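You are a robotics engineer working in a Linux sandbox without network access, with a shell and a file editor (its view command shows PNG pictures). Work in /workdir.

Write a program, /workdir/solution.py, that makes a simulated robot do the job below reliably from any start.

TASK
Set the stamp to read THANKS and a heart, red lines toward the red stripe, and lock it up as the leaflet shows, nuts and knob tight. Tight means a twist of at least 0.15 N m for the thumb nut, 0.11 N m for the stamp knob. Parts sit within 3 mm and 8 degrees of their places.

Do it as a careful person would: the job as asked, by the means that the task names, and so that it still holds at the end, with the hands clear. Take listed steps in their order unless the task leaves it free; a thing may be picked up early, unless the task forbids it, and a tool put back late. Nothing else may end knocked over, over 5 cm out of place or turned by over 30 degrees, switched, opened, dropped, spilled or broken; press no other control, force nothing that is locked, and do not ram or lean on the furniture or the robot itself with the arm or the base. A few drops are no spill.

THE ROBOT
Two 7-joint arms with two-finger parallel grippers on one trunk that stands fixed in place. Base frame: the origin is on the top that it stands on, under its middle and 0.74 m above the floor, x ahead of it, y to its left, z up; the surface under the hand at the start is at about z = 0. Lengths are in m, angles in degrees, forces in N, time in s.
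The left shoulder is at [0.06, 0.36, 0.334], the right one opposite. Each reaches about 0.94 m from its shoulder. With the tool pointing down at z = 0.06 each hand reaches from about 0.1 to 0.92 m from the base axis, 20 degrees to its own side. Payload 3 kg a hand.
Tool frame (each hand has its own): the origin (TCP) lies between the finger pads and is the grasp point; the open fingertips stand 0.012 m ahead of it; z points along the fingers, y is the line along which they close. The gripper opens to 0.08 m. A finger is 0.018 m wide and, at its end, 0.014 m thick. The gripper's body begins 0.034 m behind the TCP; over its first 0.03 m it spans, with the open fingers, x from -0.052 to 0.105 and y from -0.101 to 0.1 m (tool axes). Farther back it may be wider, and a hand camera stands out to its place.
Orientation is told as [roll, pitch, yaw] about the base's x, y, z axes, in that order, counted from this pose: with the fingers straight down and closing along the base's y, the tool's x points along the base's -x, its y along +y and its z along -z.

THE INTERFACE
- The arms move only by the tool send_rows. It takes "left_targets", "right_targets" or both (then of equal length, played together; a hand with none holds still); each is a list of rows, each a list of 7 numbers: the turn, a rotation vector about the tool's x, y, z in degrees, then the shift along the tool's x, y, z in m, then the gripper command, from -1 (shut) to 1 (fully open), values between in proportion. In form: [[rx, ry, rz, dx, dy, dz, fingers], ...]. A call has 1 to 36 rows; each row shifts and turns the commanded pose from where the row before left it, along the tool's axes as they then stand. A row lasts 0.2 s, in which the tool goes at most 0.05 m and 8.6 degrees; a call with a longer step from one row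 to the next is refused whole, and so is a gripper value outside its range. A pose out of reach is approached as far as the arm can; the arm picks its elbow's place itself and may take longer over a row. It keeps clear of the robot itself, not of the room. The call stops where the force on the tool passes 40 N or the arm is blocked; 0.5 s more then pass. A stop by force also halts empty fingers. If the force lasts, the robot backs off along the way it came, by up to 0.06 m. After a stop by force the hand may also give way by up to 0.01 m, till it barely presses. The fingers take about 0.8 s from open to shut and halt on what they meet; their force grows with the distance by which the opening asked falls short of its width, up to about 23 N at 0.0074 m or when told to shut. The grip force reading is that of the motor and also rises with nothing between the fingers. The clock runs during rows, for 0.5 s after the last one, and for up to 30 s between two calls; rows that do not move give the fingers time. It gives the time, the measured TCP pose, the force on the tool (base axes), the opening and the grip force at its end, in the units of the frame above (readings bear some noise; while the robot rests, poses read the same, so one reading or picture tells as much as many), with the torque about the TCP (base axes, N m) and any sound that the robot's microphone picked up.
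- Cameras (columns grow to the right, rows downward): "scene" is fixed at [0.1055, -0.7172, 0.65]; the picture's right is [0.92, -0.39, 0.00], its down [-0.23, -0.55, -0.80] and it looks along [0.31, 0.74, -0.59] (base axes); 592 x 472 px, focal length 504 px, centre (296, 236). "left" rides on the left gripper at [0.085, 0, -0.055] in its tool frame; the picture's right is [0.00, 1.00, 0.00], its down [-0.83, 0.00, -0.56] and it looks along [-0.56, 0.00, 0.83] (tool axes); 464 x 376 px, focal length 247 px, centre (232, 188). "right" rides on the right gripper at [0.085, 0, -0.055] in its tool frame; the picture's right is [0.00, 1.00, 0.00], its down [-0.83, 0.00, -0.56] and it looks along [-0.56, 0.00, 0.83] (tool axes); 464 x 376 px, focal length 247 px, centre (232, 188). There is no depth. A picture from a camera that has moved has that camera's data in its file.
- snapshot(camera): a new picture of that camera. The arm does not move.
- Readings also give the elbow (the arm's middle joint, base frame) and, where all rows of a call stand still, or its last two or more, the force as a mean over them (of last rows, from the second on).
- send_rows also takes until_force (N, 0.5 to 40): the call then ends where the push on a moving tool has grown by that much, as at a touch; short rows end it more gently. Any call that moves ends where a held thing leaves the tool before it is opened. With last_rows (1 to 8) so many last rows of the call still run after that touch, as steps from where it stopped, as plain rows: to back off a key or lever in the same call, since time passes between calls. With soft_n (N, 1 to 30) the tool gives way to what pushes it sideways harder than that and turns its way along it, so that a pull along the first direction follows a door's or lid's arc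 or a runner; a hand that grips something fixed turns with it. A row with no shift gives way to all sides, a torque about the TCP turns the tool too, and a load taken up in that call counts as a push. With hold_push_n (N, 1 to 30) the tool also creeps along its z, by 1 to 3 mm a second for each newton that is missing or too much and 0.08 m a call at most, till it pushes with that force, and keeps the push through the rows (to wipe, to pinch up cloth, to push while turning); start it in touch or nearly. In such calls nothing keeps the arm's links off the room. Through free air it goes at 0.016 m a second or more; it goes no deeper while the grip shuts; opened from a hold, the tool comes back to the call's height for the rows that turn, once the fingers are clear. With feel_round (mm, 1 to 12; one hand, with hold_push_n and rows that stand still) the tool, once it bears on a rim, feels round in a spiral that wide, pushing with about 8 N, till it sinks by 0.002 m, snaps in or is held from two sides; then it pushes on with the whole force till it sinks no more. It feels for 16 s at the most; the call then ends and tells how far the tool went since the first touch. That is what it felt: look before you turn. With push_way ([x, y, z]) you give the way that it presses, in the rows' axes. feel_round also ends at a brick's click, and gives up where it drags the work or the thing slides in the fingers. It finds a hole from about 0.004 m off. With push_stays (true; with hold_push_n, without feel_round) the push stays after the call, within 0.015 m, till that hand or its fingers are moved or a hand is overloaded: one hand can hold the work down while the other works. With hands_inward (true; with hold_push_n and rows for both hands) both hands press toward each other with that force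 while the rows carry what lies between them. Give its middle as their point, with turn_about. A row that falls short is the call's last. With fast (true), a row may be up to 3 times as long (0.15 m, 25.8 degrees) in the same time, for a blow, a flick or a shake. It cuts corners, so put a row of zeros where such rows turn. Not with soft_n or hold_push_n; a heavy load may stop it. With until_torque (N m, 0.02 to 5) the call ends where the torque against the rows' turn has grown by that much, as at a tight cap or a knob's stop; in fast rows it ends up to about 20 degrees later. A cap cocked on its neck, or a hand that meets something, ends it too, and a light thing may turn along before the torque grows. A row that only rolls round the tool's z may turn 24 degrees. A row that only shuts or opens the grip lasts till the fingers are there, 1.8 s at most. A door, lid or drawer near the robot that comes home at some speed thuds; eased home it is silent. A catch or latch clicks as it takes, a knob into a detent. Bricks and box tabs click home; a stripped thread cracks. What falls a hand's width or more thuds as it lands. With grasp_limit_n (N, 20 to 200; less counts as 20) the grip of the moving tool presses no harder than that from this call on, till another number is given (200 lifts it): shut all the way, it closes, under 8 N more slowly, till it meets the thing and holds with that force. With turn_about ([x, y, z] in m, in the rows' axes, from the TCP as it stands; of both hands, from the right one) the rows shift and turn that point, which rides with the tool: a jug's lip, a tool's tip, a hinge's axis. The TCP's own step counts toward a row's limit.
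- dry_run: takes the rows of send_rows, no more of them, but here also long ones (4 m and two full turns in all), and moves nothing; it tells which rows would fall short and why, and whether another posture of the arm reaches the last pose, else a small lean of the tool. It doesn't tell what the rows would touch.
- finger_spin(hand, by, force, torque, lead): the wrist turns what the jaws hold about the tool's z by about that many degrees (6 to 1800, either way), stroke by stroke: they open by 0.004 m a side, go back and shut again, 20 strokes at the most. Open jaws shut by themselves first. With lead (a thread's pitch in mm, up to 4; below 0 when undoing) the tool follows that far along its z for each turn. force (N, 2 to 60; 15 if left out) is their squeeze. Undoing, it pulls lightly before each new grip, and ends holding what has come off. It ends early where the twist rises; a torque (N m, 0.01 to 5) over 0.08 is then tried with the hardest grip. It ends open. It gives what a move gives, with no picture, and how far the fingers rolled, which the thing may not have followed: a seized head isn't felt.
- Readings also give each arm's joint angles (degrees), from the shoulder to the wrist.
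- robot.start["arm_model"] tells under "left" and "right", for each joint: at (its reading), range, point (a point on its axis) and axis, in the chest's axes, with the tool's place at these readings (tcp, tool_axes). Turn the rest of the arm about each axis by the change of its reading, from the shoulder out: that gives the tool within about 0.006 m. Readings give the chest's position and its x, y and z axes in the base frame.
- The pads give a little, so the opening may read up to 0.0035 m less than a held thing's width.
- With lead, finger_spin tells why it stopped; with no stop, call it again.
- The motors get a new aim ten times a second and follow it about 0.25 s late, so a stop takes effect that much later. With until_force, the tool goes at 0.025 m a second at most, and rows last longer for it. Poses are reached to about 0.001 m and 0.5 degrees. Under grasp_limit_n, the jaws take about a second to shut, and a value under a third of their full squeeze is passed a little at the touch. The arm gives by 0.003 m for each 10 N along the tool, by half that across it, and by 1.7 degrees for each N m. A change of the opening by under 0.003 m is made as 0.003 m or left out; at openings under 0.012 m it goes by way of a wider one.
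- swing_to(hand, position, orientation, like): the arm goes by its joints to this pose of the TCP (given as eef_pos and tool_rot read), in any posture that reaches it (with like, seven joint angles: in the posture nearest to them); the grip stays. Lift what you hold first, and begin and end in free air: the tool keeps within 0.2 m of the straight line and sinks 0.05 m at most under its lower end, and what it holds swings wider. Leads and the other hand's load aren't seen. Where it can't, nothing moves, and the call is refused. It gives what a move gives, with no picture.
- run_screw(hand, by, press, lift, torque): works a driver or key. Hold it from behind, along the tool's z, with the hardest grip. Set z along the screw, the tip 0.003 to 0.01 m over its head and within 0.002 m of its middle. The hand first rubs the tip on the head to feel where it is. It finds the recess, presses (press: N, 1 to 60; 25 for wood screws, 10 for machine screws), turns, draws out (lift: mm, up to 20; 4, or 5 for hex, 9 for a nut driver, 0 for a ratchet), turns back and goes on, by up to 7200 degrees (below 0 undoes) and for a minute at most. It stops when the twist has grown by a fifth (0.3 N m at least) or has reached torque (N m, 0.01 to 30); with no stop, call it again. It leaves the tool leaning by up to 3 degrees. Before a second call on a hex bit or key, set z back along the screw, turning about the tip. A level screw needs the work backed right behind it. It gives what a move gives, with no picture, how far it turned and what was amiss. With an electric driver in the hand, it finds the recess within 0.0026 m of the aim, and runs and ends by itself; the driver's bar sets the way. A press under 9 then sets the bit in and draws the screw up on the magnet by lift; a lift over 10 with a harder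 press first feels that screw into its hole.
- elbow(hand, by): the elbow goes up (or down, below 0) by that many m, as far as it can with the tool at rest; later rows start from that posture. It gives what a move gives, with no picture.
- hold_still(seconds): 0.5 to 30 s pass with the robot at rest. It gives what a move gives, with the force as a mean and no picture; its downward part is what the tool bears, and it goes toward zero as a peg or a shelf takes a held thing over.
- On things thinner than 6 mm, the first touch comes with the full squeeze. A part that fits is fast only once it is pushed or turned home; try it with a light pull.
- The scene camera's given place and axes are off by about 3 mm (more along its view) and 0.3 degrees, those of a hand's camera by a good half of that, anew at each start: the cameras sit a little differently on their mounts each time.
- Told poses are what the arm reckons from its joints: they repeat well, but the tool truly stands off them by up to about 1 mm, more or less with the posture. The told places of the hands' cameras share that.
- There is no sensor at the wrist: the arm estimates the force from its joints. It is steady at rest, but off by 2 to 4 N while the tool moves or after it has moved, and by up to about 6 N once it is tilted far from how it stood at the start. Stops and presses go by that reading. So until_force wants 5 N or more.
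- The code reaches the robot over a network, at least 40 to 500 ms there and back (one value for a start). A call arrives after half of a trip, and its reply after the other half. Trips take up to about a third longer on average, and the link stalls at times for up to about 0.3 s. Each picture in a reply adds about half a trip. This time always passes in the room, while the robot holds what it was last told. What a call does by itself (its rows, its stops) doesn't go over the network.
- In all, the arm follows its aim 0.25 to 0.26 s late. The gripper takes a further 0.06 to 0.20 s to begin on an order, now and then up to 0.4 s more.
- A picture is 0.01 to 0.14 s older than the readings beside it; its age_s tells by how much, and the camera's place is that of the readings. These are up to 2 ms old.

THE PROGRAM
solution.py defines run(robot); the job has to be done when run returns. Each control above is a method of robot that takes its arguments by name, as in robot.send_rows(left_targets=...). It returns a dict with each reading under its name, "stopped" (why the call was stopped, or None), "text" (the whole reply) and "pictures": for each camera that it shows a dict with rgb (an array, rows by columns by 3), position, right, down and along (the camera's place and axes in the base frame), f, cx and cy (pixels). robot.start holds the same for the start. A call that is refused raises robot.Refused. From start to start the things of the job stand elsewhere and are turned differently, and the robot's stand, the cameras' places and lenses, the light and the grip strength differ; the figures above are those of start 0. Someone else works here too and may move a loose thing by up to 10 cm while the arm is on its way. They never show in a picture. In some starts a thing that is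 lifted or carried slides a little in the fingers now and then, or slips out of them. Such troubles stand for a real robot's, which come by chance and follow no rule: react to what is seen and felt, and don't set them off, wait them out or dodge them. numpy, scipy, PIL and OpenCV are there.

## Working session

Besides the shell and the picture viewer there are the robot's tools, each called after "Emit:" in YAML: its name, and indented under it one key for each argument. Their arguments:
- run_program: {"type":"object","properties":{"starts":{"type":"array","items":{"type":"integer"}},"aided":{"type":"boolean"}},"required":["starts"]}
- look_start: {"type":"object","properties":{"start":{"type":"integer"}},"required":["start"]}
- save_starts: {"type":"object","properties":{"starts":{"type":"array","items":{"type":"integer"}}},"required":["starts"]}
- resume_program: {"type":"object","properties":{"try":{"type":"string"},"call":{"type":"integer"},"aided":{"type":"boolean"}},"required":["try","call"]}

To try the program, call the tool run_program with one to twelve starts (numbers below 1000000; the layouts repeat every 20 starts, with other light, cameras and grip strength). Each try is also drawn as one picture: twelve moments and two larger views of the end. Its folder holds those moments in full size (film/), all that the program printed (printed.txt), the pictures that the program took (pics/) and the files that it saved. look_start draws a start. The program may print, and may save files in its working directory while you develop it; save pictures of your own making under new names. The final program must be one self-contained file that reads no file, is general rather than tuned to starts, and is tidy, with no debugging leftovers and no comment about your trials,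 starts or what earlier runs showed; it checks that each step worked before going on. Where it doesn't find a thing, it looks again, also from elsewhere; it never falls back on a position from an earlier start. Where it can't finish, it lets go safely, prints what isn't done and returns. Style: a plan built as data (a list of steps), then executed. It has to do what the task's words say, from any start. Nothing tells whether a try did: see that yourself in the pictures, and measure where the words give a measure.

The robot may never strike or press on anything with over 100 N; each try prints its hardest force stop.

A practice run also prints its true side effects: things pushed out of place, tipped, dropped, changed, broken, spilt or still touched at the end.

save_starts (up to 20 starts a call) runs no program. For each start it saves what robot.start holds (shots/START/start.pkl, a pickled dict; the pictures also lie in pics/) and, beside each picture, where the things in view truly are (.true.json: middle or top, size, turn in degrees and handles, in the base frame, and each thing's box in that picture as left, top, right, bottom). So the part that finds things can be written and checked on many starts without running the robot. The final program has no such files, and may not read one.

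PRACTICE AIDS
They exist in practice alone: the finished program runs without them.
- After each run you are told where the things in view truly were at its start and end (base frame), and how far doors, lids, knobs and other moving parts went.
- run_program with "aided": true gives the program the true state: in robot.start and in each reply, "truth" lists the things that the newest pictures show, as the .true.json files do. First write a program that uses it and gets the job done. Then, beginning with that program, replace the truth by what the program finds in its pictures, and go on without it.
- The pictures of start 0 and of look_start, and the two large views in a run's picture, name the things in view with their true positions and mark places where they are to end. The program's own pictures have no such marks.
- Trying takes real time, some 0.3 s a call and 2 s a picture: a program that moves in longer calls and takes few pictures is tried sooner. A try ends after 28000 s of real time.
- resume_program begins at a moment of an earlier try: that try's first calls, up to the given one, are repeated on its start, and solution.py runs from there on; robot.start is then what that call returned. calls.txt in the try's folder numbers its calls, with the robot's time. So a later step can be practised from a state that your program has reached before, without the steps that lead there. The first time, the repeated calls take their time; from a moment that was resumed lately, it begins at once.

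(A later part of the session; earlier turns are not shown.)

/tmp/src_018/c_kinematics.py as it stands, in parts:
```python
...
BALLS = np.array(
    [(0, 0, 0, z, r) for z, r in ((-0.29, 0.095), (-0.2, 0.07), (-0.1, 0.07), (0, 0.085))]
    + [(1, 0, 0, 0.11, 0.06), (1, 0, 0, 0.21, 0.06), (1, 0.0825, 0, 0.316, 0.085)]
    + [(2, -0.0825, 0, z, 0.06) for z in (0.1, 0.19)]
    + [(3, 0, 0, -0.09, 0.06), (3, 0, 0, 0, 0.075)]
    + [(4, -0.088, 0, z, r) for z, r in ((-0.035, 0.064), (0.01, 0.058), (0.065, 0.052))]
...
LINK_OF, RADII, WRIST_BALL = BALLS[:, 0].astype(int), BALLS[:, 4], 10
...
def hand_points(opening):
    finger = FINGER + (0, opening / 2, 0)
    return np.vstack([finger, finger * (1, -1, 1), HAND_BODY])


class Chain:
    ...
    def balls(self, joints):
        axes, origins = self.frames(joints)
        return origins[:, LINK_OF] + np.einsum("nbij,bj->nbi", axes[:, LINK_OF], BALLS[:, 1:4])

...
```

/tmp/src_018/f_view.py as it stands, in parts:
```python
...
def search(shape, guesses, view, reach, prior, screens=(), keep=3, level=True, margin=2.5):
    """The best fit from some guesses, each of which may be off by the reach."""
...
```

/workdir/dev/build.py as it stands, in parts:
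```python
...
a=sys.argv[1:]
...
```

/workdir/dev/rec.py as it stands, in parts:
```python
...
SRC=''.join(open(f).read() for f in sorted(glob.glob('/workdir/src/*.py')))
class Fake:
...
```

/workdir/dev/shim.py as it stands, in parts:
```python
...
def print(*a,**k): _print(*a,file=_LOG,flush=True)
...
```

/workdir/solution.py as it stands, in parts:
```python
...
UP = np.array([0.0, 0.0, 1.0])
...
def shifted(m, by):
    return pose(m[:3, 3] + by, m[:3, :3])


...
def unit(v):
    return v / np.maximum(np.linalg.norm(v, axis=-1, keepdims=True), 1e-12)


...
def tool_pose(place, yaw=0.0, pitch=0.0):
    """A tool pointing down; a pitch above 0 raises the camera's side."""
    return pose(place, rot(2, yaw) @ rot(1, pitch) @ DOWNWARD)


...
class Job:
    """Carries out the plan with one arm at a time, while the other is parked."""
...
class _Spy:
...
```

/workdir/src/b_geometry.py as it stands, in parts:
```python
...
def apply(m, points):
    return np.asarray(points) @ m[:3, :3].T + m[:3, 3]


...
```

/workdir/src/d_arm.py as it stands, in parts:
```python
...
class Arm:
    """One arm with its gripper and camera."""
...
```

```bash
cd /workdir && awk '/> do set the K/{f=1} f' runs/019_start5/log.txt | cut -c1-260 | head -24; echo; awk '/> do set the heart/{f=1} f' runs/019_start8/log.txt | cut -c1-260 | head -64 | grep -v snapshot
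```

```text
> do set the K block
  #128 swing_to r t239 [0.2913,0.2921,0.0946] [-0.2,24.1,-30.2] F[0.1,-0.7,-1.2] w0.08 J[46,45,23,95,12,42,85] dJ1  
  #129 snapshot right
< look cpu1.7 n13
< find cpu1.8 K@[0.25,0.316,0.021]t0| letter k block err(tool) [0.2 0.6 0.1] tilt 0.0/0 yaw -178.1/-178.0
> take block set the K block
< choose_grip cpu0.2 right cost9.0 open0.032 z0.0350 lean10
  #130 swing_to r t243 [0.2785,0.3015,0.1064] [2.2,18.9,-12.8] F[0.7,-0.9,0.6] w0.08 J[34,52,42,90,-17,49,89] dJ2  
  #131 swing_to r t244 [0.2651,0.3082,0.1035] [2.5,14.2,-0.8] F[0.2,-1.7,0.7] w0.08 J[24,69,64,85,-50,63,95] dJ2  
  #132 swing_to r t246 [0.2498,0.3158,0.0849] [0.2,10.0,1.9] F[-1.6,-0.1,-2.6] w0.08 J[24,87,80,81,-75,79,100] dJ5  
  #133 snapshot right
< look cpu1.5 n13
  #134 send_rows r t249 [0.2499,0.3153,0.0851] [0.0,10.0,1.3] F[-0.3,0.6,-0.2] w0.0322 J[24,85,79,81,-74,78,101]  
  #135 send_rows r t250 [0.2498,0.3155,0.0703] [0.0,10.0,1.3] F[0.0,0.7,-1.0] w0.0322 J[24,85,77,81,-73,76,100]  
  #136 send_rows r t253 [0.2499,0.3155,0.0705] [0.0,10.0,1.3] F[-0.1,0.6,-1.1] w0.0322 J[24,85,77,81,-73,76,100] {'until_force': 8} 
set the K block: the fingers met something on their way to the block
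> recover
  #137 send_rows r t254 [0.2502,0.3153,0.0832] [0.0,10.0,1.3] F[0.8,-0.5,-0.9] w0.0322 J[25,81,75,82,-69,74,100]  
  #138 send_rows r t255 [0.2503,0.3154,0.0832] [0.0,10.0,1.3] F[0.8,-0.6,-0.8] w0.08 J[25,81,75,81,-69,74,100]  
  #139 swing_to r t257 [0.2961,0.3148,0.0951] [0.0,24.1,0.1] F[1.5,0.1,-2.0] w0.08 J[38,62,41,73,-15,66,72] dJ2  
  #140 snapshot right
< look cpu1.4 n13
< find cpu1.5 K@[0.249,0.316,0.021]t0| letter k block err(tool) [0.5 0.6 0.2] tilt 0.0/0 yaw -179.0/-178.0
> take block set the K block

> do set the heart block
  #218 swing_to r t398 [0.2783,0.3229,0.0972] [0.0,24.0,-29.9] F[1.3,0.3,-0.4] w0.0799 J[41,52,34,89,-3,44,95] dJ0  
< look cpu2.0 n13
< find cpu2.1 heart@[0.237,0.346,0.021]t0| heart block err(tool) [ 0.2 -0.   0.1] tilt 0.0/0 yaw -96.2/-96.0
> take block set the heart block
< choose_grip cpu0.5 right cost7.6 open0.032 z0.0350 lean20
  #220 swing_to r t401 [0.2649,0.3307,0.1084] [1.2,22.1,-19.0] F[1.0,-1.2,-1.7] w0.0799 J[36,57,44,84,-18,51,95] dJ2  
  #221 swing_to r t403 [0.2506,0.3383,0.1041] [1.0,21.1,-11.1] F[-0.2,-0.7,-0.6] w0.0799 J[32,66,55,79,-33,59,96] dJ4  
  #222 swing_to r t404 [0.2369,0.3464,0.0854] [-0.1,20.2,-6.3] F[-1.2,0.0,1.0] w0.0799 J[32,78,66,73,-49,68,98] dJ4  
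< look cpu1.6 n13
  #224 send_rows r t407 [0.237,0.3463,0.0853] [-0.1,20.2,-6.3] F[-1.1,-0.1,1.0] w0.0326 J[32,78,66,73,-49,68,98]  
  #225 send_rows r t408 [0.2365,0.3461,0.0705] [-0.1,20.2,-6.3] F[0.7,-0.9,1.0] w0.0326 J[32,78,65,72,-49,67,97]  
  #226 send_rows r t411 [0.2369,0.3463,0.0626] [-0.1,20.2,-6.3] F[0.2,-0.7,1.7] w0.0326 J[33,79,65,72,-49,66,97] {'until_force': 8} 
set the heart block: the fingers met something on their way to the block
> recover
  #227 send_rows r t412 [0.2371,0.3457,0.0841] [-0.2,20.2,-6.3] F[1.1,0.6,-0.4] w0.0326 J[32,77,65,73,-48,67,97]  
  #228 send_rows r t413 [0.2371,0.3459,0.0842] [-0.2,20.2,-6.3] F[1.5,-0.1,-0.1] w0.0799 J[32,77,65,73,-48,67,97]  
  #229 swing_to r t415 [0.2829,0.347,0.0974] [-0.1,24.0,0.0] F[-0.8,-1.2,-0.6] w0.0799 J[43,67,42,62,-17,70,74] dJ2  
< look cpu1.3 n13
< find cpu1.4 heart@[0.237,0.346,0.021]t0| heart block err(tool) [0.3 0.2 0.1] tilt 0.0/0 yaw -96.1/-96.0
> take block set the heart block
< choose_grip cpu0.5 right cost7.4 open0.032 z0.0350 lean30
  #231 swing_to r t418 [0.2365,0.3454,0.0849] [0.0,29.8,-6.3] F[-0.1,-0.1,-1.4] w0.0799 J[35,72,55,72,-26,64,86] dJ3  
< look cpu2.0 n13
  #233 send_rows r t422 [0.2373,0.3455,0.0851] [0.1,29.8,-6.0] F[-0.4,-0.5,-1.4] w0.0323 J[35,72,55,71,-26,64,86]  
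  #234 send_rows r t423 [0.2365,0.3462,0.0694] [0.1,29.9,-6.0] F[0.3,0.3,-0.9] w0.0323 J[36,73,54,70,-26,63,85]  
  #235 send_rows r t426 [0.2375,0.3455,0.0351] [0.1,29.8,-6.0] F[-0.8,-0.3,0.0] w0.0323 J[37,76,53,69,-27,62,84] {'until_force': 8} 
  #236 send_rows r t427 [0.2375,0.3454,0.0351] [0.1,29.8,-6.0] F[-0.8,-0.3,0.2] w0.0173 J[37,76,53,69,-27,62,84]  
  hold support 0.86 moved [-0.6 -0.   0. ] 0.2deg
< look_at_hold cpu0.2 [-14.3  -0.   25.7] ax[29.9 -0.1] | heart block err(tool) [-0.2  0.4  0.3] tilt 0.2/0 yaw -96.0/-95.0
  #238 send_rows r t430 [0.2369,0.3457,0.0856] [0.1,29.8,-6.0] F[-0.2,-0.1,0.1] w0.0173 J[36,71,54,71,-24,64,85]  
  hold support 0.85 moved [-0.   0.   0.1] 0.2deg
< look_at_hold cpu0.2 [-14.3  -0.   25.8] ax[30.1 -0. ] | heart block err(tool) [ 0.6 -0.3  0.2] tilt 0.4/0 yaw -95.9/-95.0
< look cpu1.6 n13
> set_down 
  #240 swing_to r t433 [0.2541,0.2796,0.0867] [0.2,30.1,-29.9] F[0.8,0.9,-0.9] w0.0173 J[34,48,38,103,4,36,88] dJ2  
  hold support 0.82 moved [-0.  -0.   0.1] 0.3deg
< look_at_hold cpu0.2 [-14.3  -0.1  25.9] ax[30.4 -0. ] | heart block err(tool) [-0.3  0.2 -0.4] tilt 0.4/1 yaw -119.8/-119.0
< look cpu1.7 n13
  #242 send_rows r t436 [0.2541,0.2797,0.0868] [0.1,30.2,-30.3] F[0.7,0.9,-0.6] w0.0173 J[34,48,38,103,4,35,88]  
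  #243 send_rows r t438 [0.2532,0.2797,0.0443] [0.2,30.2,-30.3] F[1.0,0.8,0.1] w0.0173 J[36,53,36,101,4,32,87] {'until_force': 10} 
  #244 send_rows r t440 [0.2529,0.2796,0.0355] [0.1,30.2,-30.3] F[1.0,-0.3,0.7] w0.0173 J[36,54,36,101,4,32,86] {'until_force': 5} 
  #245 send_rows r t441 [0.2536,0.2796,0.035] [-0.1,30.4,-30.3] F[0.2,-0.7,0.7] w0.0323 J[36,54,36,100,4,32,86]  
  #246 send_rows r t443 [0.2537,0.2794,0.0855] [0.0,30.4,-30.4] F[0.8,0.3,-0.7] w0.0323 J[34,48,38,103,6,36,87]  
  #247 send_rows r t445 [0.2535,0.2795,0.0854] [0.0,30.4,-30.3] F[0.7,0.4,-0.7] w0.0796 J[34,48,38,103,6,36,87]  
  #248 swing_to r t446 [0.2997,0.2797,0.0973] [0.0,24.2,0.1] F[-0.1,0.5,-1.0] w0.0796 J[44,50,26,84,2,60,62] dJ1  
< look cpu0.4 n13
< find cpu0.5 heart@[0.252,0.28,0.021]t0| heart block err(tool) [-0.1  0.3 -0. ] tilt 0.0/0 yaw -119.8/-120.0
> take block set the heart block
< choose_grip cpu0.2 right cost4.7 open0.032 z0.0350 lean10
  #250 swing_to r t449 [0.2518,0.2802,0.0855] [0.0,-10.1,60.4] F[1.6,0.0,-1.3] w0.0796 J[44,43,31,105,-42,33,40] dJ1  
< look cpu1.1 n13
  #252 send_rows r t452 [0.2526,0.2792,0.0849] [0.0,-10.0,60.2] F[1.2,0.7,-1.0] w0.032 J[44,42,31,105,-42,33,40]  
  #253 send_rows r t453 [0.2524,0.2795,0.0702] [0.1,-10.0,60.2] F[-0.5,0.3,0.1] w0.032 J[45,44,30,104,-43,32,41]  
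  #254 send_rows r t456 [0.2525,0.2791,0.064] [0.0,-10.0,60.2] F[0.6,0.7,0.4] w0.032 J[45,45,29,104,-43,32,41] {'until_force': 8} 
```

```bash
cd /workdir && cat dev/rec.py; python3 - <<'E'
import sys; sys.path.insert(0,'dev')
import pickle
def load(d):
    f=open(d+'/rec.pkl','rb'); R=[]
    try:
        while True: R.append(pickle.load(f))
    except EOFError: return R
for d,ns in (('runs/019_start5',[136]),('runs/019_start8',[226,254,263]),('runs/019_start13',[227,272,286,347]),('runs/019_start0',[107]),('runs/019_start9',[241])):
    R=load(d)
    for n in ns:
        r=R[n][2]; h=R[n][1].get('hand') or ('left' if 'left_targets' in R[n][1] else 'right')
        print(d,n,R[n][0],r['stopped'],r[h+'_eef_pos'],r[h+'_joint angles'],r[h+'_elbow'], r[h+'_contact_force'], 'other',r[('left' if h=='right' else 'right')+'_joint angles'])
        if R[n][0]=='swing_to': print('   goal',R[n][1])
E
```

```text
import pickle,glob,cv2,numpy as np
def read(d):
    f=open(d+'/rec.pkl','rb'); out=[]
    start=pickle.load(f)
    while True:
        try: n,k,r=pickle.load(f)
        except Exception: break
        if isinstance(r,dict) and r.get('pictures'):
            for p in r['pictures'].values(): p['rgb']=cv2.imdecode(p['rgb'],cv2.IMREAD_UNCHANGED)
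        out.append((n,k,r))
    return start,out
SRC=''.join(open(f).read() for f in sorted(glob.glob('/workdir/src/*.py')))
class Fake:
    class Refused(Exception): pass
    def __init__(s,start): s.start=start
runs/019_start5 136 send_rows None [0.2499, 0.3155, 0.0705] [24.4, 84.9, 76.7, 80.9, -72.6, 75.7, 100.4] [0.3149, -0.1559, 0.3431] [-0.1, 0.6, -1.1] other [-33.5, -24.8, -1.3, 139.8, -0.6, 65.3, -34.6]
runs/019_start8 226 send_rows None [0.2369, 0.3463, 0.0626] [32.6, 79.0, 64.6, 72.0, -49.3, 66.2, 96.9] [0.287, -0.1271, 0.359] [0.2, -0.7, 1.7] other [-33.5, -25.0, -1.4, 140.0, -0.4, 64.9, -34.9]
runs/019_start8 254 send_rows None [0.2525, 0.2791, 0.064] [45.0, 44.7, 29.3, 104.3, -43.1, 31.6, 41.4] [0.2252, -0.1378, 0.5079] [0.6, 0.7, 0.4] other [-33.5, -25.0, -1.4, 140.0, -0.4, 65.0, -34.9]
runs/019_start8 263 send_rows None [0.2524, 0.2796, 0.0619] [45.5, 44.9, 28.8, 104.2, -42.8, 31.3, 41.2] [0.224, -0.1369, 0.5071] [1.6, 0.2, 0.8] other [-33.5, -25.0, -1.4, 140.0, -0.4, 65.0, -34.9]
runs/019_start13 227 swing_to stopped (right hand): the held thing left the tool; the commanded pose is now the measured one [0.3532, -0.0391, 0.1003] [62.6, 8.8, -14.0, 150.0, 2.0, 21.2, -42.6] [0.1361, -0.2562, 0.634] [-0.4, -1.2, -0.2] other [-33.4, -25.1, -1.5, 140.2, -0.8, 64.8, -34.5]
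   goal {'hand': 'right', 'position': [0.35321026527362237, -0.039813933077724434, 0.10007168554318137], 'orientation': [-1.0736850999131948, 0.5937915698927336, 89.73936200742736], 'like': [61.12291617455128, 8.734856748688244, -12.68202915782453, 150.12907923927463, 1.9767238587696738, 21.097852282288287, -43.0]}
runs/019_start13 272 send_rows stopped in row 8 (left hand): the held thing left the tool; the commanded pose is now the measured one [0.4318, -0.2942, 0.0634] [54.1, 57.0, 9.0, 70.9, -9.5, 52.6, 42.4] [0.231, 0.102, 0.4381] [0.2, -0.3, 0.8] other [-33.5, -24.9, -1.4, 140.0, -0.5, 65.0, -34.5]
runs/019_start13 286 send_rows stopped in row 9 (left hand): the held thing left the tool; the commanded pose is now the measured one [0.4309, -0.2944, 0.0704] [55.2, 56.3, 7.6, 70.8, -7.9, 53.5, 64.3] [0.2268, 0.0999, 0.441] [0.4, 0.4, 0.0] other [-33.5, -24.9, -1.5, 140.0, -0.5, 65.0, -34.5]
runs/019_start13 347 send_rows stopped in row 6 (left hand): the held thing left the tool; the commanded pose is now the measured one [0.2596, -0.208, 0.069] [51.5, 34.3, 18.9, 114.6, -19.4, 34.1, 83.6] [0.1901, 0.1531, 0.551] [-0.2, 0.0, -1.0] other [-33.3, -24.9, -1.6, 140.0, -0.6, 65.0, -34.5]
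runs/019_start0 107 swing_to stopped (right hand): the held thing left the tool; the commanded pose is now the measured one [0.3444, 0.1411, 0.0809] [36.8, 30.5, 23.1, 119.9, -21.6, 34.2, -36.5] [0.2211, -0.1989, 0.5679] [1.6, -2.1, 0.2] other [-33.3, -24.8, -1.4, 139.8, -0.8, 65.2, -34.3]
   goal {'hand': 'right', 'position': [0.40349733658951986, 0.029227926101856056, 0.08549193046405318], 'orientation': [0.07309843197884666, 0.06527467019235877, 89.78556422434548], 'like': [32.840273270365486, 21.29054524460625, 14.504316182174989, 133.07067937261075, -11.604744160095663, 26.830893801723846, -33.0]}
runs/019_start9 241 swing_to stopped (left hand): the held thing left the tool; the commanded pose is now the measured one [0.3186, 0.2833, 0.0864] [-7.8, 5.5, 12.5, 156.9, 25.2, 54.7, -166.5] [0.1721, 0.3572, 0.6411] [2.0, -0.8, -0.7] other [-34.3, -24.9, -0.7, 140.0, -0.2, 64.9, -34.7]
   goal {'hand': 'left', 'position': [0.3188672939026877, 0.28387690347765976, 0.08603837136677668], 'orientation': [0.0, -39.8369929665937, -149.99780246675945], 'like': [-3.450334995258885, 5.564988464785046, 8.170051493536874, 156.78192704000926, 25.654345689937657, 54.832972949948896, -167.0]}
```

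```bash
cd /workdir && cat > dev/t_foot.py <<'E'
import sys; sys.path.insert(0,'dev')
import pickle,glob
from rec import *
exec(SRC)
np.set_printoptions(precision=3,suppress=True,linewidth=200)
def load(d):
    f=open(d+'/rec.pkl','rb'); R=[]
    try:
        while True: R.append(pickle.load(f))
    except Exception: return R
rows=[]
for d in sorted(glob.glob('runs/01[6-9]_start*')+glob.glob('runs/02*')):
    R=load(d)
    if not R: continue
    rd=dict(R[0]); arms=[Arm(Fake(R[0]),n,rd) for n in('left','right')]; arms[0].other,arms[1].other=arms[::-1]
    for n,(name,k,r) in enumerate(R[1:],1):
        if not isinstance(r,dict) or name not in('send_rows','swing_to'): continue
        rd.update(r); h=k.get('hand') or ('left' if 'left_targets' in k else 'right'); a=arms[h=='right']
        P=apply(a.tool,hand_points(a.width))
        for who,b in (('own',a),('other',a.other)):
            s=b.chain.shoulder; D=np.hypot(*(P-s)[:,:2].T); i=D.argmin()
            B=a.chain.balls(a.joints)[0]; F=b.chain.balls(b.joints)[0]
            m=LINK_OF>2; dd=np.linalg.norm(B[m,None]-F[:4],axis=-1)-RADII[m,None]-RADII[:4]
            rows.append((dd.min(),D[i],d[5:],n,name,who,P[i]-s*(1,1,0),np.unravel_index(dd.argmin(),dd.shape)))
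rows.sort(key=lambda r:r[0])
for r in rows[:int(sys.argv[1])]: print(f'{r[0]:.4f} {r[1]:.4f}',*r[2:7],[int(x) for x in r[7]])
E
python3 dev/t_foot.py 60 | awk 'NR<=60'
```

```text
0.0161 0.1036 018_start4 224 send_rows other [ 0.061 -0.083  0.08 ] [9, 0]
0.0161 0.1036 018_start4 225 send_rows other [ 0.061 -0.083  0.08 ] [9, 0]
0.0233 0.0991 019_start8 226 send_rows other [ 0.099 -0.005  0.145] [10, 1]
0.0250 0.0988 019_start8 225 send_rows other [ 0.099 -0.005  0.153] [10, 1]
0.0254 0.1053 019_start8 326 send_rows other [ 0.091 -0.054  0.155] [9, 1]
0.0260 0.1058 019_start8 363 send_rows other [ 0.09  -0.056  0.1  ] [9, 1]
0.0261 0.1054 019_start8 317 send_rows other [ 0.091 -0.054  0.154] [9, 1]
0.0261 0.1051 019_start8 271 send_rows other [ 0.09  -0.054  0.155] [9, 1]
0.0262 0.1054 019_start8 290 send_rows other [ 0.091 -0.054  0.155] [9, 1]
0.0263 0.1056 019_start8 291 send_rows other [ 0.091 -0.054  0.151] [9, 1]
0.0263 0.1061 019_start8 253 send_rows other [ 0.093 -0.051  0.134] [9, 1]
0.0263 0.1058 019_start8 353 send_rows other [ 0.093 -0.051  0.134] [9, 1]
0.0263 0.1061 019_start8 373 send_rows other [ 0.093 -0.051  0.13 ] [9, 1]
0.0263 0.1056 019_start8 318 send_rows other [ 0.091 -0.054  0.151] [9, 1]
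0.0264 0.1053 019_start8 335 send_rows other [ 0.091 -0.053  0.155] [9, 1]
0.0264 0.1054 019_start8 336 send_rows other [ 0.091 -0.053  0.155] [9, 1]
0.0264 0.1053 019_start8 272 send_rows other [ 0.091 -0.054  0.155] [9, 1]
0.0265 0.1058 019_start8 345 send_rows other [ 0.092 -0.052  0.131] [9, 1]
0.0265 0.1056 019_start8 299 send_rows other [ 0.092 -0.051  0.133] [9, 1]
0.0266 0.1061 019_start8 372 send_rows other [ 0.093 -0.051  0.133] [9, 1]
0.0266 0.1063 019_start8 354 send_rows other [ 0.093 -0.051  0.128] [9, 1]
0.0266 0.1056 019_start8 300 send_rows other [ 0.092 -0.051  0.129] [9, 1]
0.0267 0.1057 019_start8 364 send_rows other [ 0.09  -0.056  0.099] [9, 1]
0.0269 0.1052 019_start8 250 swing_to other [ 0.092 -0.051  0.149] [9, 1]
0.0269 0.1057 019_start8 309 send_rows other [ 0.093 -0.051  0.137] [9, 1]
0.0269 0.1057 019_start8 280 send_rows other [ 0.093 -0.051  0.134] [9, 1]
0.0269 0.1060 019_start8 263 send_rows other [ 0.093 -0.051  0.125] [9, 1]
0.0269 0.1056 019_start8 337 send_rows other [ 0.091 -0.053  0.167] [9, 1]
0.0270 0.1064 019_start8 327 send_rows other [ 0.092 -0.054  0.149] [9, 1]
0.0270 0.1061 019_start8 262 send_rows other [ 0.093 -0.051  0.133] [9, 1]
0.0270 0.1063 019_start8 281 send_rows other [ 0.093 -0.051  0.128] [9, 1]
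0.0270 0.1055 019_start8 292 send_rows other [ 0.091 -0.054  0.168] [9, 1]
0.0270 0.1059 019_start8 344 send_rows other [ 0.092 -0.052  0.134] [9, 1]
0.0270 0.1057 019_start8 308 send_rows other [ 0.093 -0.051  0.136] [9, 1]
0.0271 0.1050 019_start8 314 swing_to other [ 0.091 -0.053  0.17 ] [9, 1]
0.0271 0.1058 019_start8 371 send_rows other [ 0.093 -0.051  0.148] [9, 1]
0.0271 0.1053 019_start8 273 send_rows other [ 0.091 -0.054  0.169] [9, 1]
0.0272 0.1056 019_start8 259 swing_to other [ 0.092 -0.051  0.148] [9, 1]
0.0275 0.1055 019_start8 355 send_rows other [ 0.092 -0.051  0.146] [9, 1]
0.0275 0.1059 019_start8 328 send_rows other [ 0.091 -0.054  0.169] [9, 1]
0.0275 0.1059 019_start8 296 swing_to other [ 0.093 -0.052  0.148] [9, 1]
0.0276 0.1056 019_start8 356 send_rows other [ 0.092 -0.051  0.146] [9, 1]
0.0276 0.1047 019_start8 268 swing_to other [ 0.089 -0.056  0.191] [9, 1]
0.0276 0.1055 019_start8 277 swing_to other [ 0.093 -0.051  0.148] [9, 1]
0.0276 0.1057 019_start8 369 swing_to other [ 0.092 -0.051  0.148] [9, 1]
0.0277 0.0994 019_start8 227 send_rows other [ 0.099 -0.005  0.166] [10, 1]
0.0277 0.1057 019_start8 316 send_rows other [ 0.091 -0.054  0.169] [9, 1]
0.0278 0.1054 019_start8 350 swing_to other [ 0.091 -0.053  0.17 ] [9, 1]
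0.0278 0.1063 019_start8 254 send_rows other [ 0.093 -0.051  0.127] [9, 1]
0.0279 0.1063 019_start8 341 swing_to other [ 0.093 -0.052  0.149] [9, 1]
0.0279 0.1057 019_start8 362 send_rows other [ 0.089 -0.056  0.115] [9, 1]
0.0279 0.1035 018_start4 223 send_rows other [ 0.062 -0.083  0.18 ] [9, 1]
0.0279 0.1054 019_start8 289 send_rows other [ 0.091 -0.054  0.17 ] [9, 1]
0.0280 0.1057 019_start8 323 swing_to other [ 0.091 -0.054  0.17 ] [9, 1]
0.0281 0.1059 019_start8 305 swing_to other [ 0.092 -0.052  0.148] [9, 1]
0.0281 0.1057 019_start8 274 send_rows other [ 0.092 -0.052  0.147] [9, 1]
0.0281 0.1056 019_start8 325 send_rows other [ 0.091 -0.054  0.17 ] [9, 1]
0.0282 0.1061 019_start8 346 send_rows other [ 0.092 -0.052  0.147] [9, 1]
0.0282 0.1054 019_start8 319 send_rows other [ 0.091 -0.054  0.168] [9, 1]
0.0282 0.1054 019_start8 320 send_rows other [ 0.091 -0.054  0.168] [9, 1]
```

```bash
cd /workdir && cat dev/build.py && head -3 runs/019_start5/calls.txt | cut -c1-200 && sed -n '133,137p' runs/019_start5/calls.txt | cut -c1-150
cat > dev/x_probe.py <<'E'

def _probe(robot):
    job=Job(robot); a=job.arms[1]
    def rows_to(start,goal,count):
        shift = goal[:3, 3] - start[:3, 3]
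        turn = Rotation.from_matrix(start[:3, :3].T @ goal[:3, :3]).as_rotvec()
        return [np.r_[np.degrees(turn) / count, shift @ (start[:3, :3] @ Rotation.from_rotvec(turn * i / count).as_matrix()) / count, -0.2].tolist() for i in range(count)]
    t=a.tool
    r=robot.dry_run(right_targets=rows_to(t,shifted(t,-0.035*UP),7)); print({k:v for k,v in r.items() if k!='pictures'})
    foot=np.array([0.06,0.36,0])
    for yaw,pitch in ((0,10),(0,30),(60,-10),(60,0),(90,0),(-30,0),(-60,0)):
      for z in (0.12,0.07,0.035):
        away=tool_pose((0.33,0.26,z),yaw,pitch); d=unit((foot-away[:3,3])*(1,1,0))
        rows=rows_to(t,away,6)+rows_to(away,shifted(away,d*0.15),30)
        r=robot.dry_run(right_targets=rows); print(yaw,pitch,z,r['text'][:400])
def run(robot): _probe(_Spy(robot))
E
python3 dev/build.py dev/x_probe.py && tail -5 solution.py
```

```text
import sys,glob
a=sys.argv[1:]
src=''.join(open(f).read() for f in sorted(glob.glob('/workdir/src/*.py')))
if a and a[0]=='final': out=src.rstrip()+'\n'
else: out=src+''.join(open(f).read() for f in a)+open('/workdir/dev/shim.py').read()
compile(out,'solution.py','exec')
open('/workdir/solution.py','w').write(out)
1 1.3 s send_rows
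2 2.3 s send_rows
3 3.8 s swing_to
133 245.6 s snapshot
134 248.6 s send_rows
135 249.6 s send_rows
136 252.8 s send_rows
137 253.8 s send_rows
    t=_tm.time()
    try: _run(_Spy(robot))
    except Exception:
        print(_tb.format_exc()); _print('CRASH',_tb.format_exc()[-400:])
    print('real time',_tm.time()-t,'cpu',_tm.process_time())
```

```bash
cd /workdir && sed -i 's/_probe(_Spy(robot))/_probe(robot)/' dev/x_probe.py && python3 dev/build.py dev/x_probe.py
```

```text
(no output)
```

Emit:
resume_program:
  try: "019_start5"
  call: 135

```text
start 5: the program ran to its end; ended at 253 s after 26 calls; force stops 0; side effects: none; picture: runs/020_start5/film.png
truly, at the start (base frame, m): letter k block middle [0.25, 0.315, 0.021], turned -178.0 degrees; heart block middle [0.426, 0.343, 0.021], turned -17.0 degrees; letter a block middle [0.333, 0.255, 0.021], turned 62.0 degrees; letter s block middle [0.251, 0.036, 0.021], turned 145.0 degrees; letter t block middle [0.436, 0.231, 0.021], turned 5.0 degrees; letter n block middle [0.34, -0.012, 0.021], turned 0.0 degrees; letter h block middle [0.254, 0.22, 0.021], turned 103.0 degrees; locking plate middle [0.33, -0.15, 0.014], turned 1.0 degrees; thumb nut middle [0.382, -0.283, 0.013], turned 10.0 degrees; thumb nut middle [0.539, -0.249, 0.011], turned -86.0 degrees; stamp knob middle [0.343, -0.078, 0.021], turned 137.0 degrees; stamp leaflet middle [0.643, 0.01, 0.133], turned -90.0 degrees; stamp frame middle [0.403, 0.01, 0.029], turned -90.0 degrees; letter r block middle [0.318, 0.315, 0.021], turned 0.0 degrees; stamp parts board middle [0.373, 0.01, 0.008], turned -90.0 degrees; letter e block middle [0.458, 0.191, 0.021], turned -90.0 degrees
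truly, at the end (base frame, m): letter k block middle [0.25, 0.315, 0.021], turned -178.0 degrees; heart block middle [0.426, 0.343, 0.021], turned -17.0 degrees; letter a block middle [0.403, 0.031, 0.021], turned -90.0 degrees; letter s block middle [0.251, 0.036, 0.021], turned 145.0 degrees; letter t block middle [0.403, 0.073, 0.021], turned -90.0 degrees; letter h block middle [0.403, 0.052, 0.021], turned -90.0 degrees; locking plate middle [0.33, -0.15, 0.014], turned 1.0 degrees; stamp knob middle [0.343, -0.078, 0.021], turned 137.0 degrees; letter r block middle [0.318, 0.315, 0.021], turned 0.0 degrees; letter e block middle [0.458, 0.191, 0.021], turned -90.0 degrees; teal stitched napkin middle [0.336, 0.602, 0.001], its own corners [[0.468, 0.48, 0.001], [0.459, 0.724, 0.002], [0.212, 0.718, 0.001], [0.221, 0.474, 0.003]], 100% lying open; stamp parts board middle [0.373, 0.01, 0.008], turned -90.0 degrees; stamp frame middle [0.403, 0.01, 0.029], turned -90.0 degrees
```

```bash
cd /workdir && grep -v '^  #' runs/020_start5/log.txt | cut -c1-520 | head -14
```

```text
{'stopped': None, 'text': "right hand would fall short: row 1, 2, 3, 4, 5, 6, 7 (row 1: the arm would meet the robot's body; short by 0.004 m and 0.0 degrees; no clear posture reaches the last pose from here; it does with the tool turned by [0.0, 15.0, 0.0] degrees about the base axes)", 'right hand would fall short': "row 1, 2, 3, 4, 5, 6, 7 (row 1: the arm would meet the robot's body; short by 0.004 m and 0.0 degrees; no clear posture reaches the last pose from here; it does with the tool turned by [0.0, 15.0, 0.
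0 10 0.12 right hand would fall short: row 34, 35, 36 (row 34: the arm would meet the other arm; short by 0.004 m and 0.0 degrees; no clear posture reaches the last pose from here; it does with the tool turned by [0.0, 15.0, 0.0] degrees about the base axes)
0 10 0.07 right hand would fall short: row 26, 27, 28, 29, 30, 31, 32, 33, 34, 35, 36 (row 26: the arm would meet the robot's body; short by 0.004 m and 0.0 degrees; no clear posture reaches the last pose from here; it does with the tool turned by [0.0, 15.0, 0.0] degrees about the base axes)
0 10 0.035 right hand would fall short: row 26, 27, 28, 29, 30, 31, 32, 33, 34, 35, 36 (row 26: the arm would meet the robot's body; short by 0.005 m and 0.0 degrees; no clear posture reaches the last pose from here)
0 30 0.12 every row is in reach
0 30 0.07 every row is in reach
0 30 0.035 right hand would fall short: row 32, 33, 34, 35, 36 (row 32: the arm would meet the robot's body; short by 0.005 m and 0.0 degrees; no clear posture reaches the last pose from here; it does with the tool turned by [18.0, 21.0, -11.0] degrees about the base axes)
60 -10 0.12 right hand would fall short: row 25, 26, 27, 28, 29, 30, 31, 32, 33, 34, 35, 36 (row 25: the arm would meet the robot's body; short by 0.003 m and 0.0 degrees; no clear posture reaches the last pose from here; it does with the tool turned by [15.0, 26.0, 5.0] degrees about the base axes)
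60 -10 0.07 right hand would fall short: row 23, 24, 25, 26, 27, 28, 29, 30, 31, 32, 33, 34, 35, 36 (row 23: the arm would meet the robot's body; short by 0.005 m and 0.0 degrees; no clear posture reaches the last pose from here)
60 -10 0.035 right hand would fall short: row 23, 24, 25, 26, 27, 28, 29, 30, 31, 32, 33, 34, 35, 36 (row 23: the arm would meet the robot's body; short by 0.006 m and 0.0 degrees; no clear posture reaches the last pose from here)
60 0 0.12 right hand would fall short: row 31, 32, 33, 34, 35, 36 (row 31: the arm would meet the other arm; short by 0.007 m and 0.0 degrees; no clear posture reaches the last pose from here; it does with the tool turned by [-8.0, 29.0, 0.0] degrees about the base axes)
60 0 0.07 right hand would fall short: row 24, 25, 26, 27, 28, 29, 30, 31, 32, 33, 34, 35, 36 (row 24: the arm would meet the robot's body; short by 0.007 m and 0.0 degrees; no clear posture reaches the last pose from here)
60 0 0.035 right hand would fall short: row 24, 25, 26, 27, 28, 29, 30, 31, 32, 33, 34, 35, 36 (row 24: the arm would meet the robot's body; short by 0.006 m and 0.0 degrees; no clear posture reaches the last pose from here)
90 0 0.12 right hand would fall short: row 31, 32, 33, 34, 35, 36 (row 31: the arm would meet the other arm; short by 0.004 m and 0.0 degrees; no clear posture reaches the last pose from here; it does with the tool turned by [0.0, 30.0, 0.0] degrees about the base axes)
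```

```bash
cd /workdir && cat > dev/t_foot2.py <<'E'
import sys,re; sys.path.insert(0,'dev')
from rec import *
exec(SRC)
np.set_printoptions(precision=3,suppress=True,linewidth=200)
foot=np.array([0.06,0.36,0])
hand=BALLS[LINK_OF==5]
for l in open('runs/020_start5/log.txt'):
    m=re.match(r'(-?\d+) (-?\d+) (\S+) (.*)',l)
    if not m: continue
    yaw,pitch,z=map(float,m.groups()[:3]); r=re.search(r'\(row (\d+): ([^;]*); short by (\S+)',m[4])
    k=36 if not r else int(r[1])-float(r[3])/0.005
    away=tool_pose((0.33,0.26,z),yaw,pitch); d=unit((foot-away[:3,3])*(1,1,0)); t=shifted(away,d*0.005*(k-6))
    P=apply(t,hand_points(0.032)); B=apply(t,hand[:,1:4]); D=np.hypot(*(B-foot)[:,:2].T)-hand[:,4]; i=D.argmin()
    print(yaw,pitch,z,r[2][-12:] if r else 'ok',f'{np.hypot(*(P-foot)[:,:2].T).min():.3f} ball {i} {D[i]:.3f}',B[i]-foot)
E
python3 dev/t_foot2.py; python3 dev/t_foot.py 4000 | awk '$3!="019_start8"&&$3!="019_start5"' | sort -k2 -n | awk '{k=$3; if(c[k]++<3) print}' | head -24
```

```text
0.0 10.0 0.12 he other arm 0.063 ball 5 0.061 [ 0.067 -0.053  0.194]
0.0 10.0 0.07 robot's body 0.102 ball 5 0.100 [ 0.105 -0.067  0.144]
0.0 10.0 0.035 robot's body 0.103 ball 5 0.101 [ 0.106 -0.067  0.109]
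0.0 30.0 0.12 ok 0.073 ball 5 0.073 [ 0.084 -0.048  0.215]
0.0 30.0 0.07 ok 0.073 ball 5 0.073 [ 0.084 -0.048  0.165]
0.0 30.0 0.035 robot's body 0.098 ball 5 0.097 [ 0.107 -0.057  0.13 ]
60.0 -10.0 0.12 robot's body 0.092 ball 4 0.084 [ 0.113 -0.041  0.191]
60.0 -10.0 0.07 robot's body 0.104 ball 4 0.096 [ 0.124 -0.046  0.141]
60.0 -10.0 0.035 robot's body 0.105 ball 4 0.097 [ 0.125 -0.046  0.106]
60.0 0.0 0.12 he other arm 0.067 ball 4 0.061 [ 0.094 -0.022  0.192]
60.0 0.0 0.07 robot's body 0.101 ball 4 0.096 [ 0.127 -0.034  0.142]
60.0 0.0 0.035 robot's body 0.100 ball 4 0.095 [ 0.126 -0.033  0.107]
90.0 0.0 0.12 he other arm 0.056 ball 4 0.064 [ 0.082 -0.058  0.192]
90.0 0.0 0.07 robot's body 0.089 ball 4 0.097 [ 0.113 -0.07   0.142]
90.0 0.0 0.035 robot's body 0.089 ball 4 0.097 [ 0.113 -0.07   0.107]
-30.0 0.0 0.12 he other arm 0.114 ball 5 0.108 [ 0.128 -0.032  0.18 ]
-30.0 0.0 0.07 robot's body 0.109 ball 5 0.103 [ 0.123 -0.03   0.13 ]
-30.0 0.0 0.035 robot's body 0.109 ball 5 0.103 [ 0.123 -0.03   0.095]
-60.0 0.0 0.12 he other arm 0.192 ball 5 0.190 [ 0.213 -0.02   0.18 ]
-60.0 0.0 0.07 he other arm 0.177 ball 5 0.176 [ 0.199 -0.015  0.13 ]
-60.0 0.0 0.035 he other arm 0.159 ball 5 0.157 [ 0.181 -0.008  0.095]
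0.0436 0.0992 019_start9 159 swing_to own [ 0.098 -0.017  0.103] [2, 2]
0.0442 0.0995 019_start9 161 send_rows own [ 0.098 -0.017  0.103] [2, 2]
0.0420 0.0996 019_start9 162 send_rows own [ 0.098 -0.017  0.088] [9, 0]
0.0568 0.1011 018_start0 89 send_rows other [ 0.073 -0.07   0.123] [9, 1]
0.0579 0.1011 018_start0 93 send_rows other [ 0.073 -0.07   0.138] [9, 1]
0.0582 0.1011 018_start0 88 send_rows other [ 0.073 -0.07   0.138] [9, 1]
0.0585 0.1013 019_start0 85 swing_to other [ 0.074 -0.069  0.139] [9, 1]
0.0577 0.1022 019_start0 88 send_rows other [ 0.075 -0.069  0.124] [9, 1]
0.0440 0.1028 019_start0 89 send_rows other [ 0.075 -0.07   0.088] [9, 0]
0.0279 0.1035 018_start4 223 send_rows other [ 0.062 -0.083  0.18 ] [9, 1]
0.0161 0.1036 018_start4 224 send_rows other [ 0.061 -0.083  0.08 ] [9, 0]
0.0161 0.1036 018_start4 225 send_rows other [ 0.061 -0.083  0.08 ] [9, 0]
0.0409 0.1052 018_start16 181 swing_to other [0.105 0.003 0.138] [9, 1]
0.0292 0.1061 018_start16 185 send_rows other [0.106 0.    0.088] [9, 0]
0.0297 0.1061 018_start16 186 send_rows other [0.106 0.    0.088] [9, 0]
0.0360 0.1074 016_start37 42 swing_to own [0.107 0.008 0.131] [9, 1]
0.0440 0.1085 019_start2 80 send_rows other [ 0.057 -0.092  0.115] [5, 1]
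0.0462 0.1086 019_start2 79 send_rows other [ 0.057 -0.092  0.13 ] [5, 1]
0.0329 0.1088 019_start2 81 send_rows other [ 0.057 -0.093  0.081] [5, 0]
0.0438 0.1155 017_start16 142 send_rows other [ 0.1   -0.058  0.219] [9, 2]
0.0439 0.1155 017_start16 139 swing_to other [ 0.1   -0.058  0.219] [9, 2]
0.0438 0.1156 017_start16 141 send_rows other [ 0.1   -0.058  0.219] [9, 2]
0.0488 0.1176 016_start37 40 swing_to own [ 0.082 -0.084  0.131] [9, 1]
0.0519 0.1202 017_start0 95 send_rows other [ 0.106 -0.057  0.226] [9, 3]
```

```bash
cd /workdir && sed -n '/#84 /,/#94 /p' runs/019_start0/log.txt | cut -c1-200 | grep -v snapshot; echo; sed -n '/#99 /,/#111 /p' runs/019_start2/log.txt | cut -c1-200| grep -v snapshot; echo; grep -h REFUSED runs/019*/log.txt | sed 's/^ *#[0-9]* //' | cut -c1-200 | awk '{k=$2 $5 $6 $7 $8 $9 $10; if(c[k]++<9) print}'
```

```text
< look cpu1.6 n12
< find cpu1.7 A@[0.243,0.28,0.021]t0| letter a block err(tool) [ 0.5 -0.4  0.2] tilt 0.0/0 yaw -72.7/-72.0
> take block set the A block
< choose_grip cpu0.3 right cost4.1 open0.032 z0.0350 lean10
  #85 swing_to r t166 [0.2434,0.2797,0.0853] [0.0,-10.0,107.4] F[-0.5,0.3,-0.6] w0.0801 J[38,45,37,105,-36,34,-14] dJ1  
< look cpu1.3 n12
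  #87 send_rows r t169 [0.2449,0.2789,0.0852] [0.1,-10.0,107.3] F[-0.9,0.7,-0.4] w0.0322 J[38,45,37,105,-36,34,-14]  
  #88 send_rows r t170 [0.2442,0.2793,0.0706] [0.1,-10.0,107.3] F[-0.8,0.2,0.6] w0.0322 J[39,47,36,105,-36,32,-13]  
  #89 send_rows r t173 [0.2444,0.2785,0.0347] [0.1,-9.9,107.3] F[-1.0,-0.4,1.2] w0.0322 J[41,50,33,103,-38,30,-12] {'until_force': 8} 
  #90 send_rows r t174 [0.2443,0.2787,0.0349] [0.0,-10.0,107.6] F[-1.1,0.0,1.0] w0.0 J[41,51,33,103,-38,30,-12]  
  #91 send_rows r t176 [0.2443,0.2787,0.0349] [0.0,-10.0,107.6] F[-0.9,0.0,1.1] w0.0318 J[41,51,33,103,-38,30,-12]  
set the A block: the fingers missed the block
> recover
  #92 send_rows r t178 [0.2443,0.2788,0.0827] [0.0,-10.0,107.6] F[-1.1,0.2,-2.0] w0.0318 J[38,45,37,105,-35,33,-14]  
  #93 send_rows r t179 [0.2443,0.2788,0.0826] [0.1,-10.0,107.6] F[-1.2,0.3,-2.1] w0.0801 J[38,45,37,105,-35,33,-14]  
  #94 swing_to r t182 [0.2892,0.2791,0.0951] [0.1,24.1,-0.2] F[-1.4,-0.4,-1.3] w0.0801 J[43,50,29,86,0,58,64] dJ1  

< look cpu0.4 n13
< find cpu0.5 A@[0.246,-0.002,0.021]t0| letter a block err(tool) [ 0.6 -0.5  0.3] tilt 0.0/0 yaw -106.2/-106.0
> take block set the A block
< choose_grip cpu0.6 right cost1.0 open0.032 z0.0350 lean0
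  #100 swing_to r t196 [0.2466,-0.0019,0.0854] [0.0,0.1,74.0] F[0.5,0.4,-0.2] w0.0798 J[48,8,13,155,-6,17,-7] dJ1  
< look cpu0.3 n13
  #102 send_rows r t199 [0.2466,-0.0019,0.0851] [0.1,0.1,74.1] F[0.6,0.4,0.2] w0.0325 J[48,8,13,155,-6,17,-7]  
  #103 send_rows r t200 [0.2468,-0.0019,0.07] [0.1,0.1,74.2] F[0.9,1.8,-0.6] w0.0325 J[49,11,12,154,-9,15,-6]  
  #104 send_rows r t204 [0.2467,-0.0022,0.0348] [0.1,0.1,74.1] F[-1.2,0.7,0.9] w0.0325 J[52,18,7,153,-14,9,-2] {'until_force': 8} 
  #105 send_rows r t205 [0.2468,-0.0022,0.0347] [0.1,0.1,74.1] F[-1.2,0.7,0.8] w0.0 J[52,18,7,153,-14,9,-2]  
  #106 send_rows r t206 [0.2468,-0.0023,0.0347] [0.1,0.1,74.1] F[-1.2,0.7,0.9] w0.032 J[52,18,7,153,-14,9,-2]  
set the A block: the fingers missed the block
> recover
  #107 send_rows r t208 [0.2468,-0.0025,0.082] [0.1,0.1,74.1] F[0.8,0.7,-0.6] w0.032 J[47,9,14,155,-7,17,-7]  
  #108 send_rows r t209 [0.2468,-0.0025,0.0818] [0.1,0.2,74.1] F[0.7,0.7,-0.5] w0.08 J[47,9,14,155,-7,17,-7]  
  #109 swing_to r t211 [0.2919,-0.0009,0.0943] [-0.2,23.9,-0.2] F[0.7,0.8,-0.1] w0.08 J[38,14,14,140,22,44,33] dJ0  
< look cpu0.8 n13
  #111 swing_to r t214 [0.2809,0.0187,0.1942] [-0.2,23.9,30.1] F[0.3,0.5,-1.1] w0.08 J[33,6,23,132,9,65,21] dJ2  

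swing_to right REFUSED it found no way there; nothing moved [ 0.332 -0.281  0.092] [  6.   6.  -1. 154.  26.  58.  13.]
swing_to left REFUSED it found no way there; nothing moved [0.414 0.141 0.183] [ -1. -12.  42. 160.  67.  11.   1.]
swing_to left REFUSED it found no way there; nothing moved [0.381 0.123 0.144] [  8.  -5.  32. 160.  31.  18. -11.]
swing_to left REFUSED it found no way there; nothing moved [ 0.302 -0.279  0.096] [37. 74. 37. 55. 15. 92. 57.]
swing_to left REFUSED it found no way there; nothing moved [0.403 0.082 0.086] [ 21.  13.  16. 148. -11.  20. -43.]
swing_to left REFUSED it found no way there; nothing moved [0.403 0.082 0.086] [ 21.  13.  16. 148. -11.  20. -43.]
swing_to left REFUSED it found no way there; nothing moved [0.433 0.238 0.159] [ 20.  -5. -16. 160. -88.  -2. -43.]
swing_to left REFUSED it found no way there; nothing moved [0.425 0.166 0.151] [ 24.  -4.  -2. 160. -48.  10. -43.]
swing_to left REFUSED it found no way there; nothing moved [0.435 0.176 0.168] [ 22.  -5.  -7. 160. -67.   1. -42.]
swing_to left REFUSED it found no way there; nothing moved [0.403 0.082 0.086] [ 50.  12. -10. 148.   6.  20. -55.]
swing_to right REFUSED it found no way there; nothing moved [ 0.29  -0.35   0.102] [  56.   -0.  -52.  160.   -3.   59. -116.]
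swing_to right REFUSED it found no way there; nothing moved [ 0.29  -0.35   0.102] [  56.   -0.  -52.  160.   -3.   59. -116.]
swing_to right REFUSED it found no way there; nothing moved [ 0.287 -0.329  0.127] [  54.   -7.  -45.  160.   -8.   65. -131.]
swing_to right REFUSED it found no way there; nothing moved [ 0.279 -0.352  0.122] [  71.   -2.  -67.  158.   -4.   68. -115.]
swing_to right REFUSED it found no way there; nothing moved [ 0.282 -0.33   0.156] [  53.  -15.  -46.  160.  -12.   71. -131.]
swing_to right REFUSED it found no way there; nothing moved [ 0.266 -0.265  0.093] [  81.    2.  -54.  160.   -0.   57. -183.]
swing_to right REFUSED it found no way there; nothing moved [ 0.354 -0.128  0.112] [ 55.  -1. -17. 161.  -3.  21.  41.]
swing_to right REFUSED it found no way there; nothing moved [ 0.357 -0.126  0.144] [ 54.  -7. -17. 160.  -5.  27.  41.]
```

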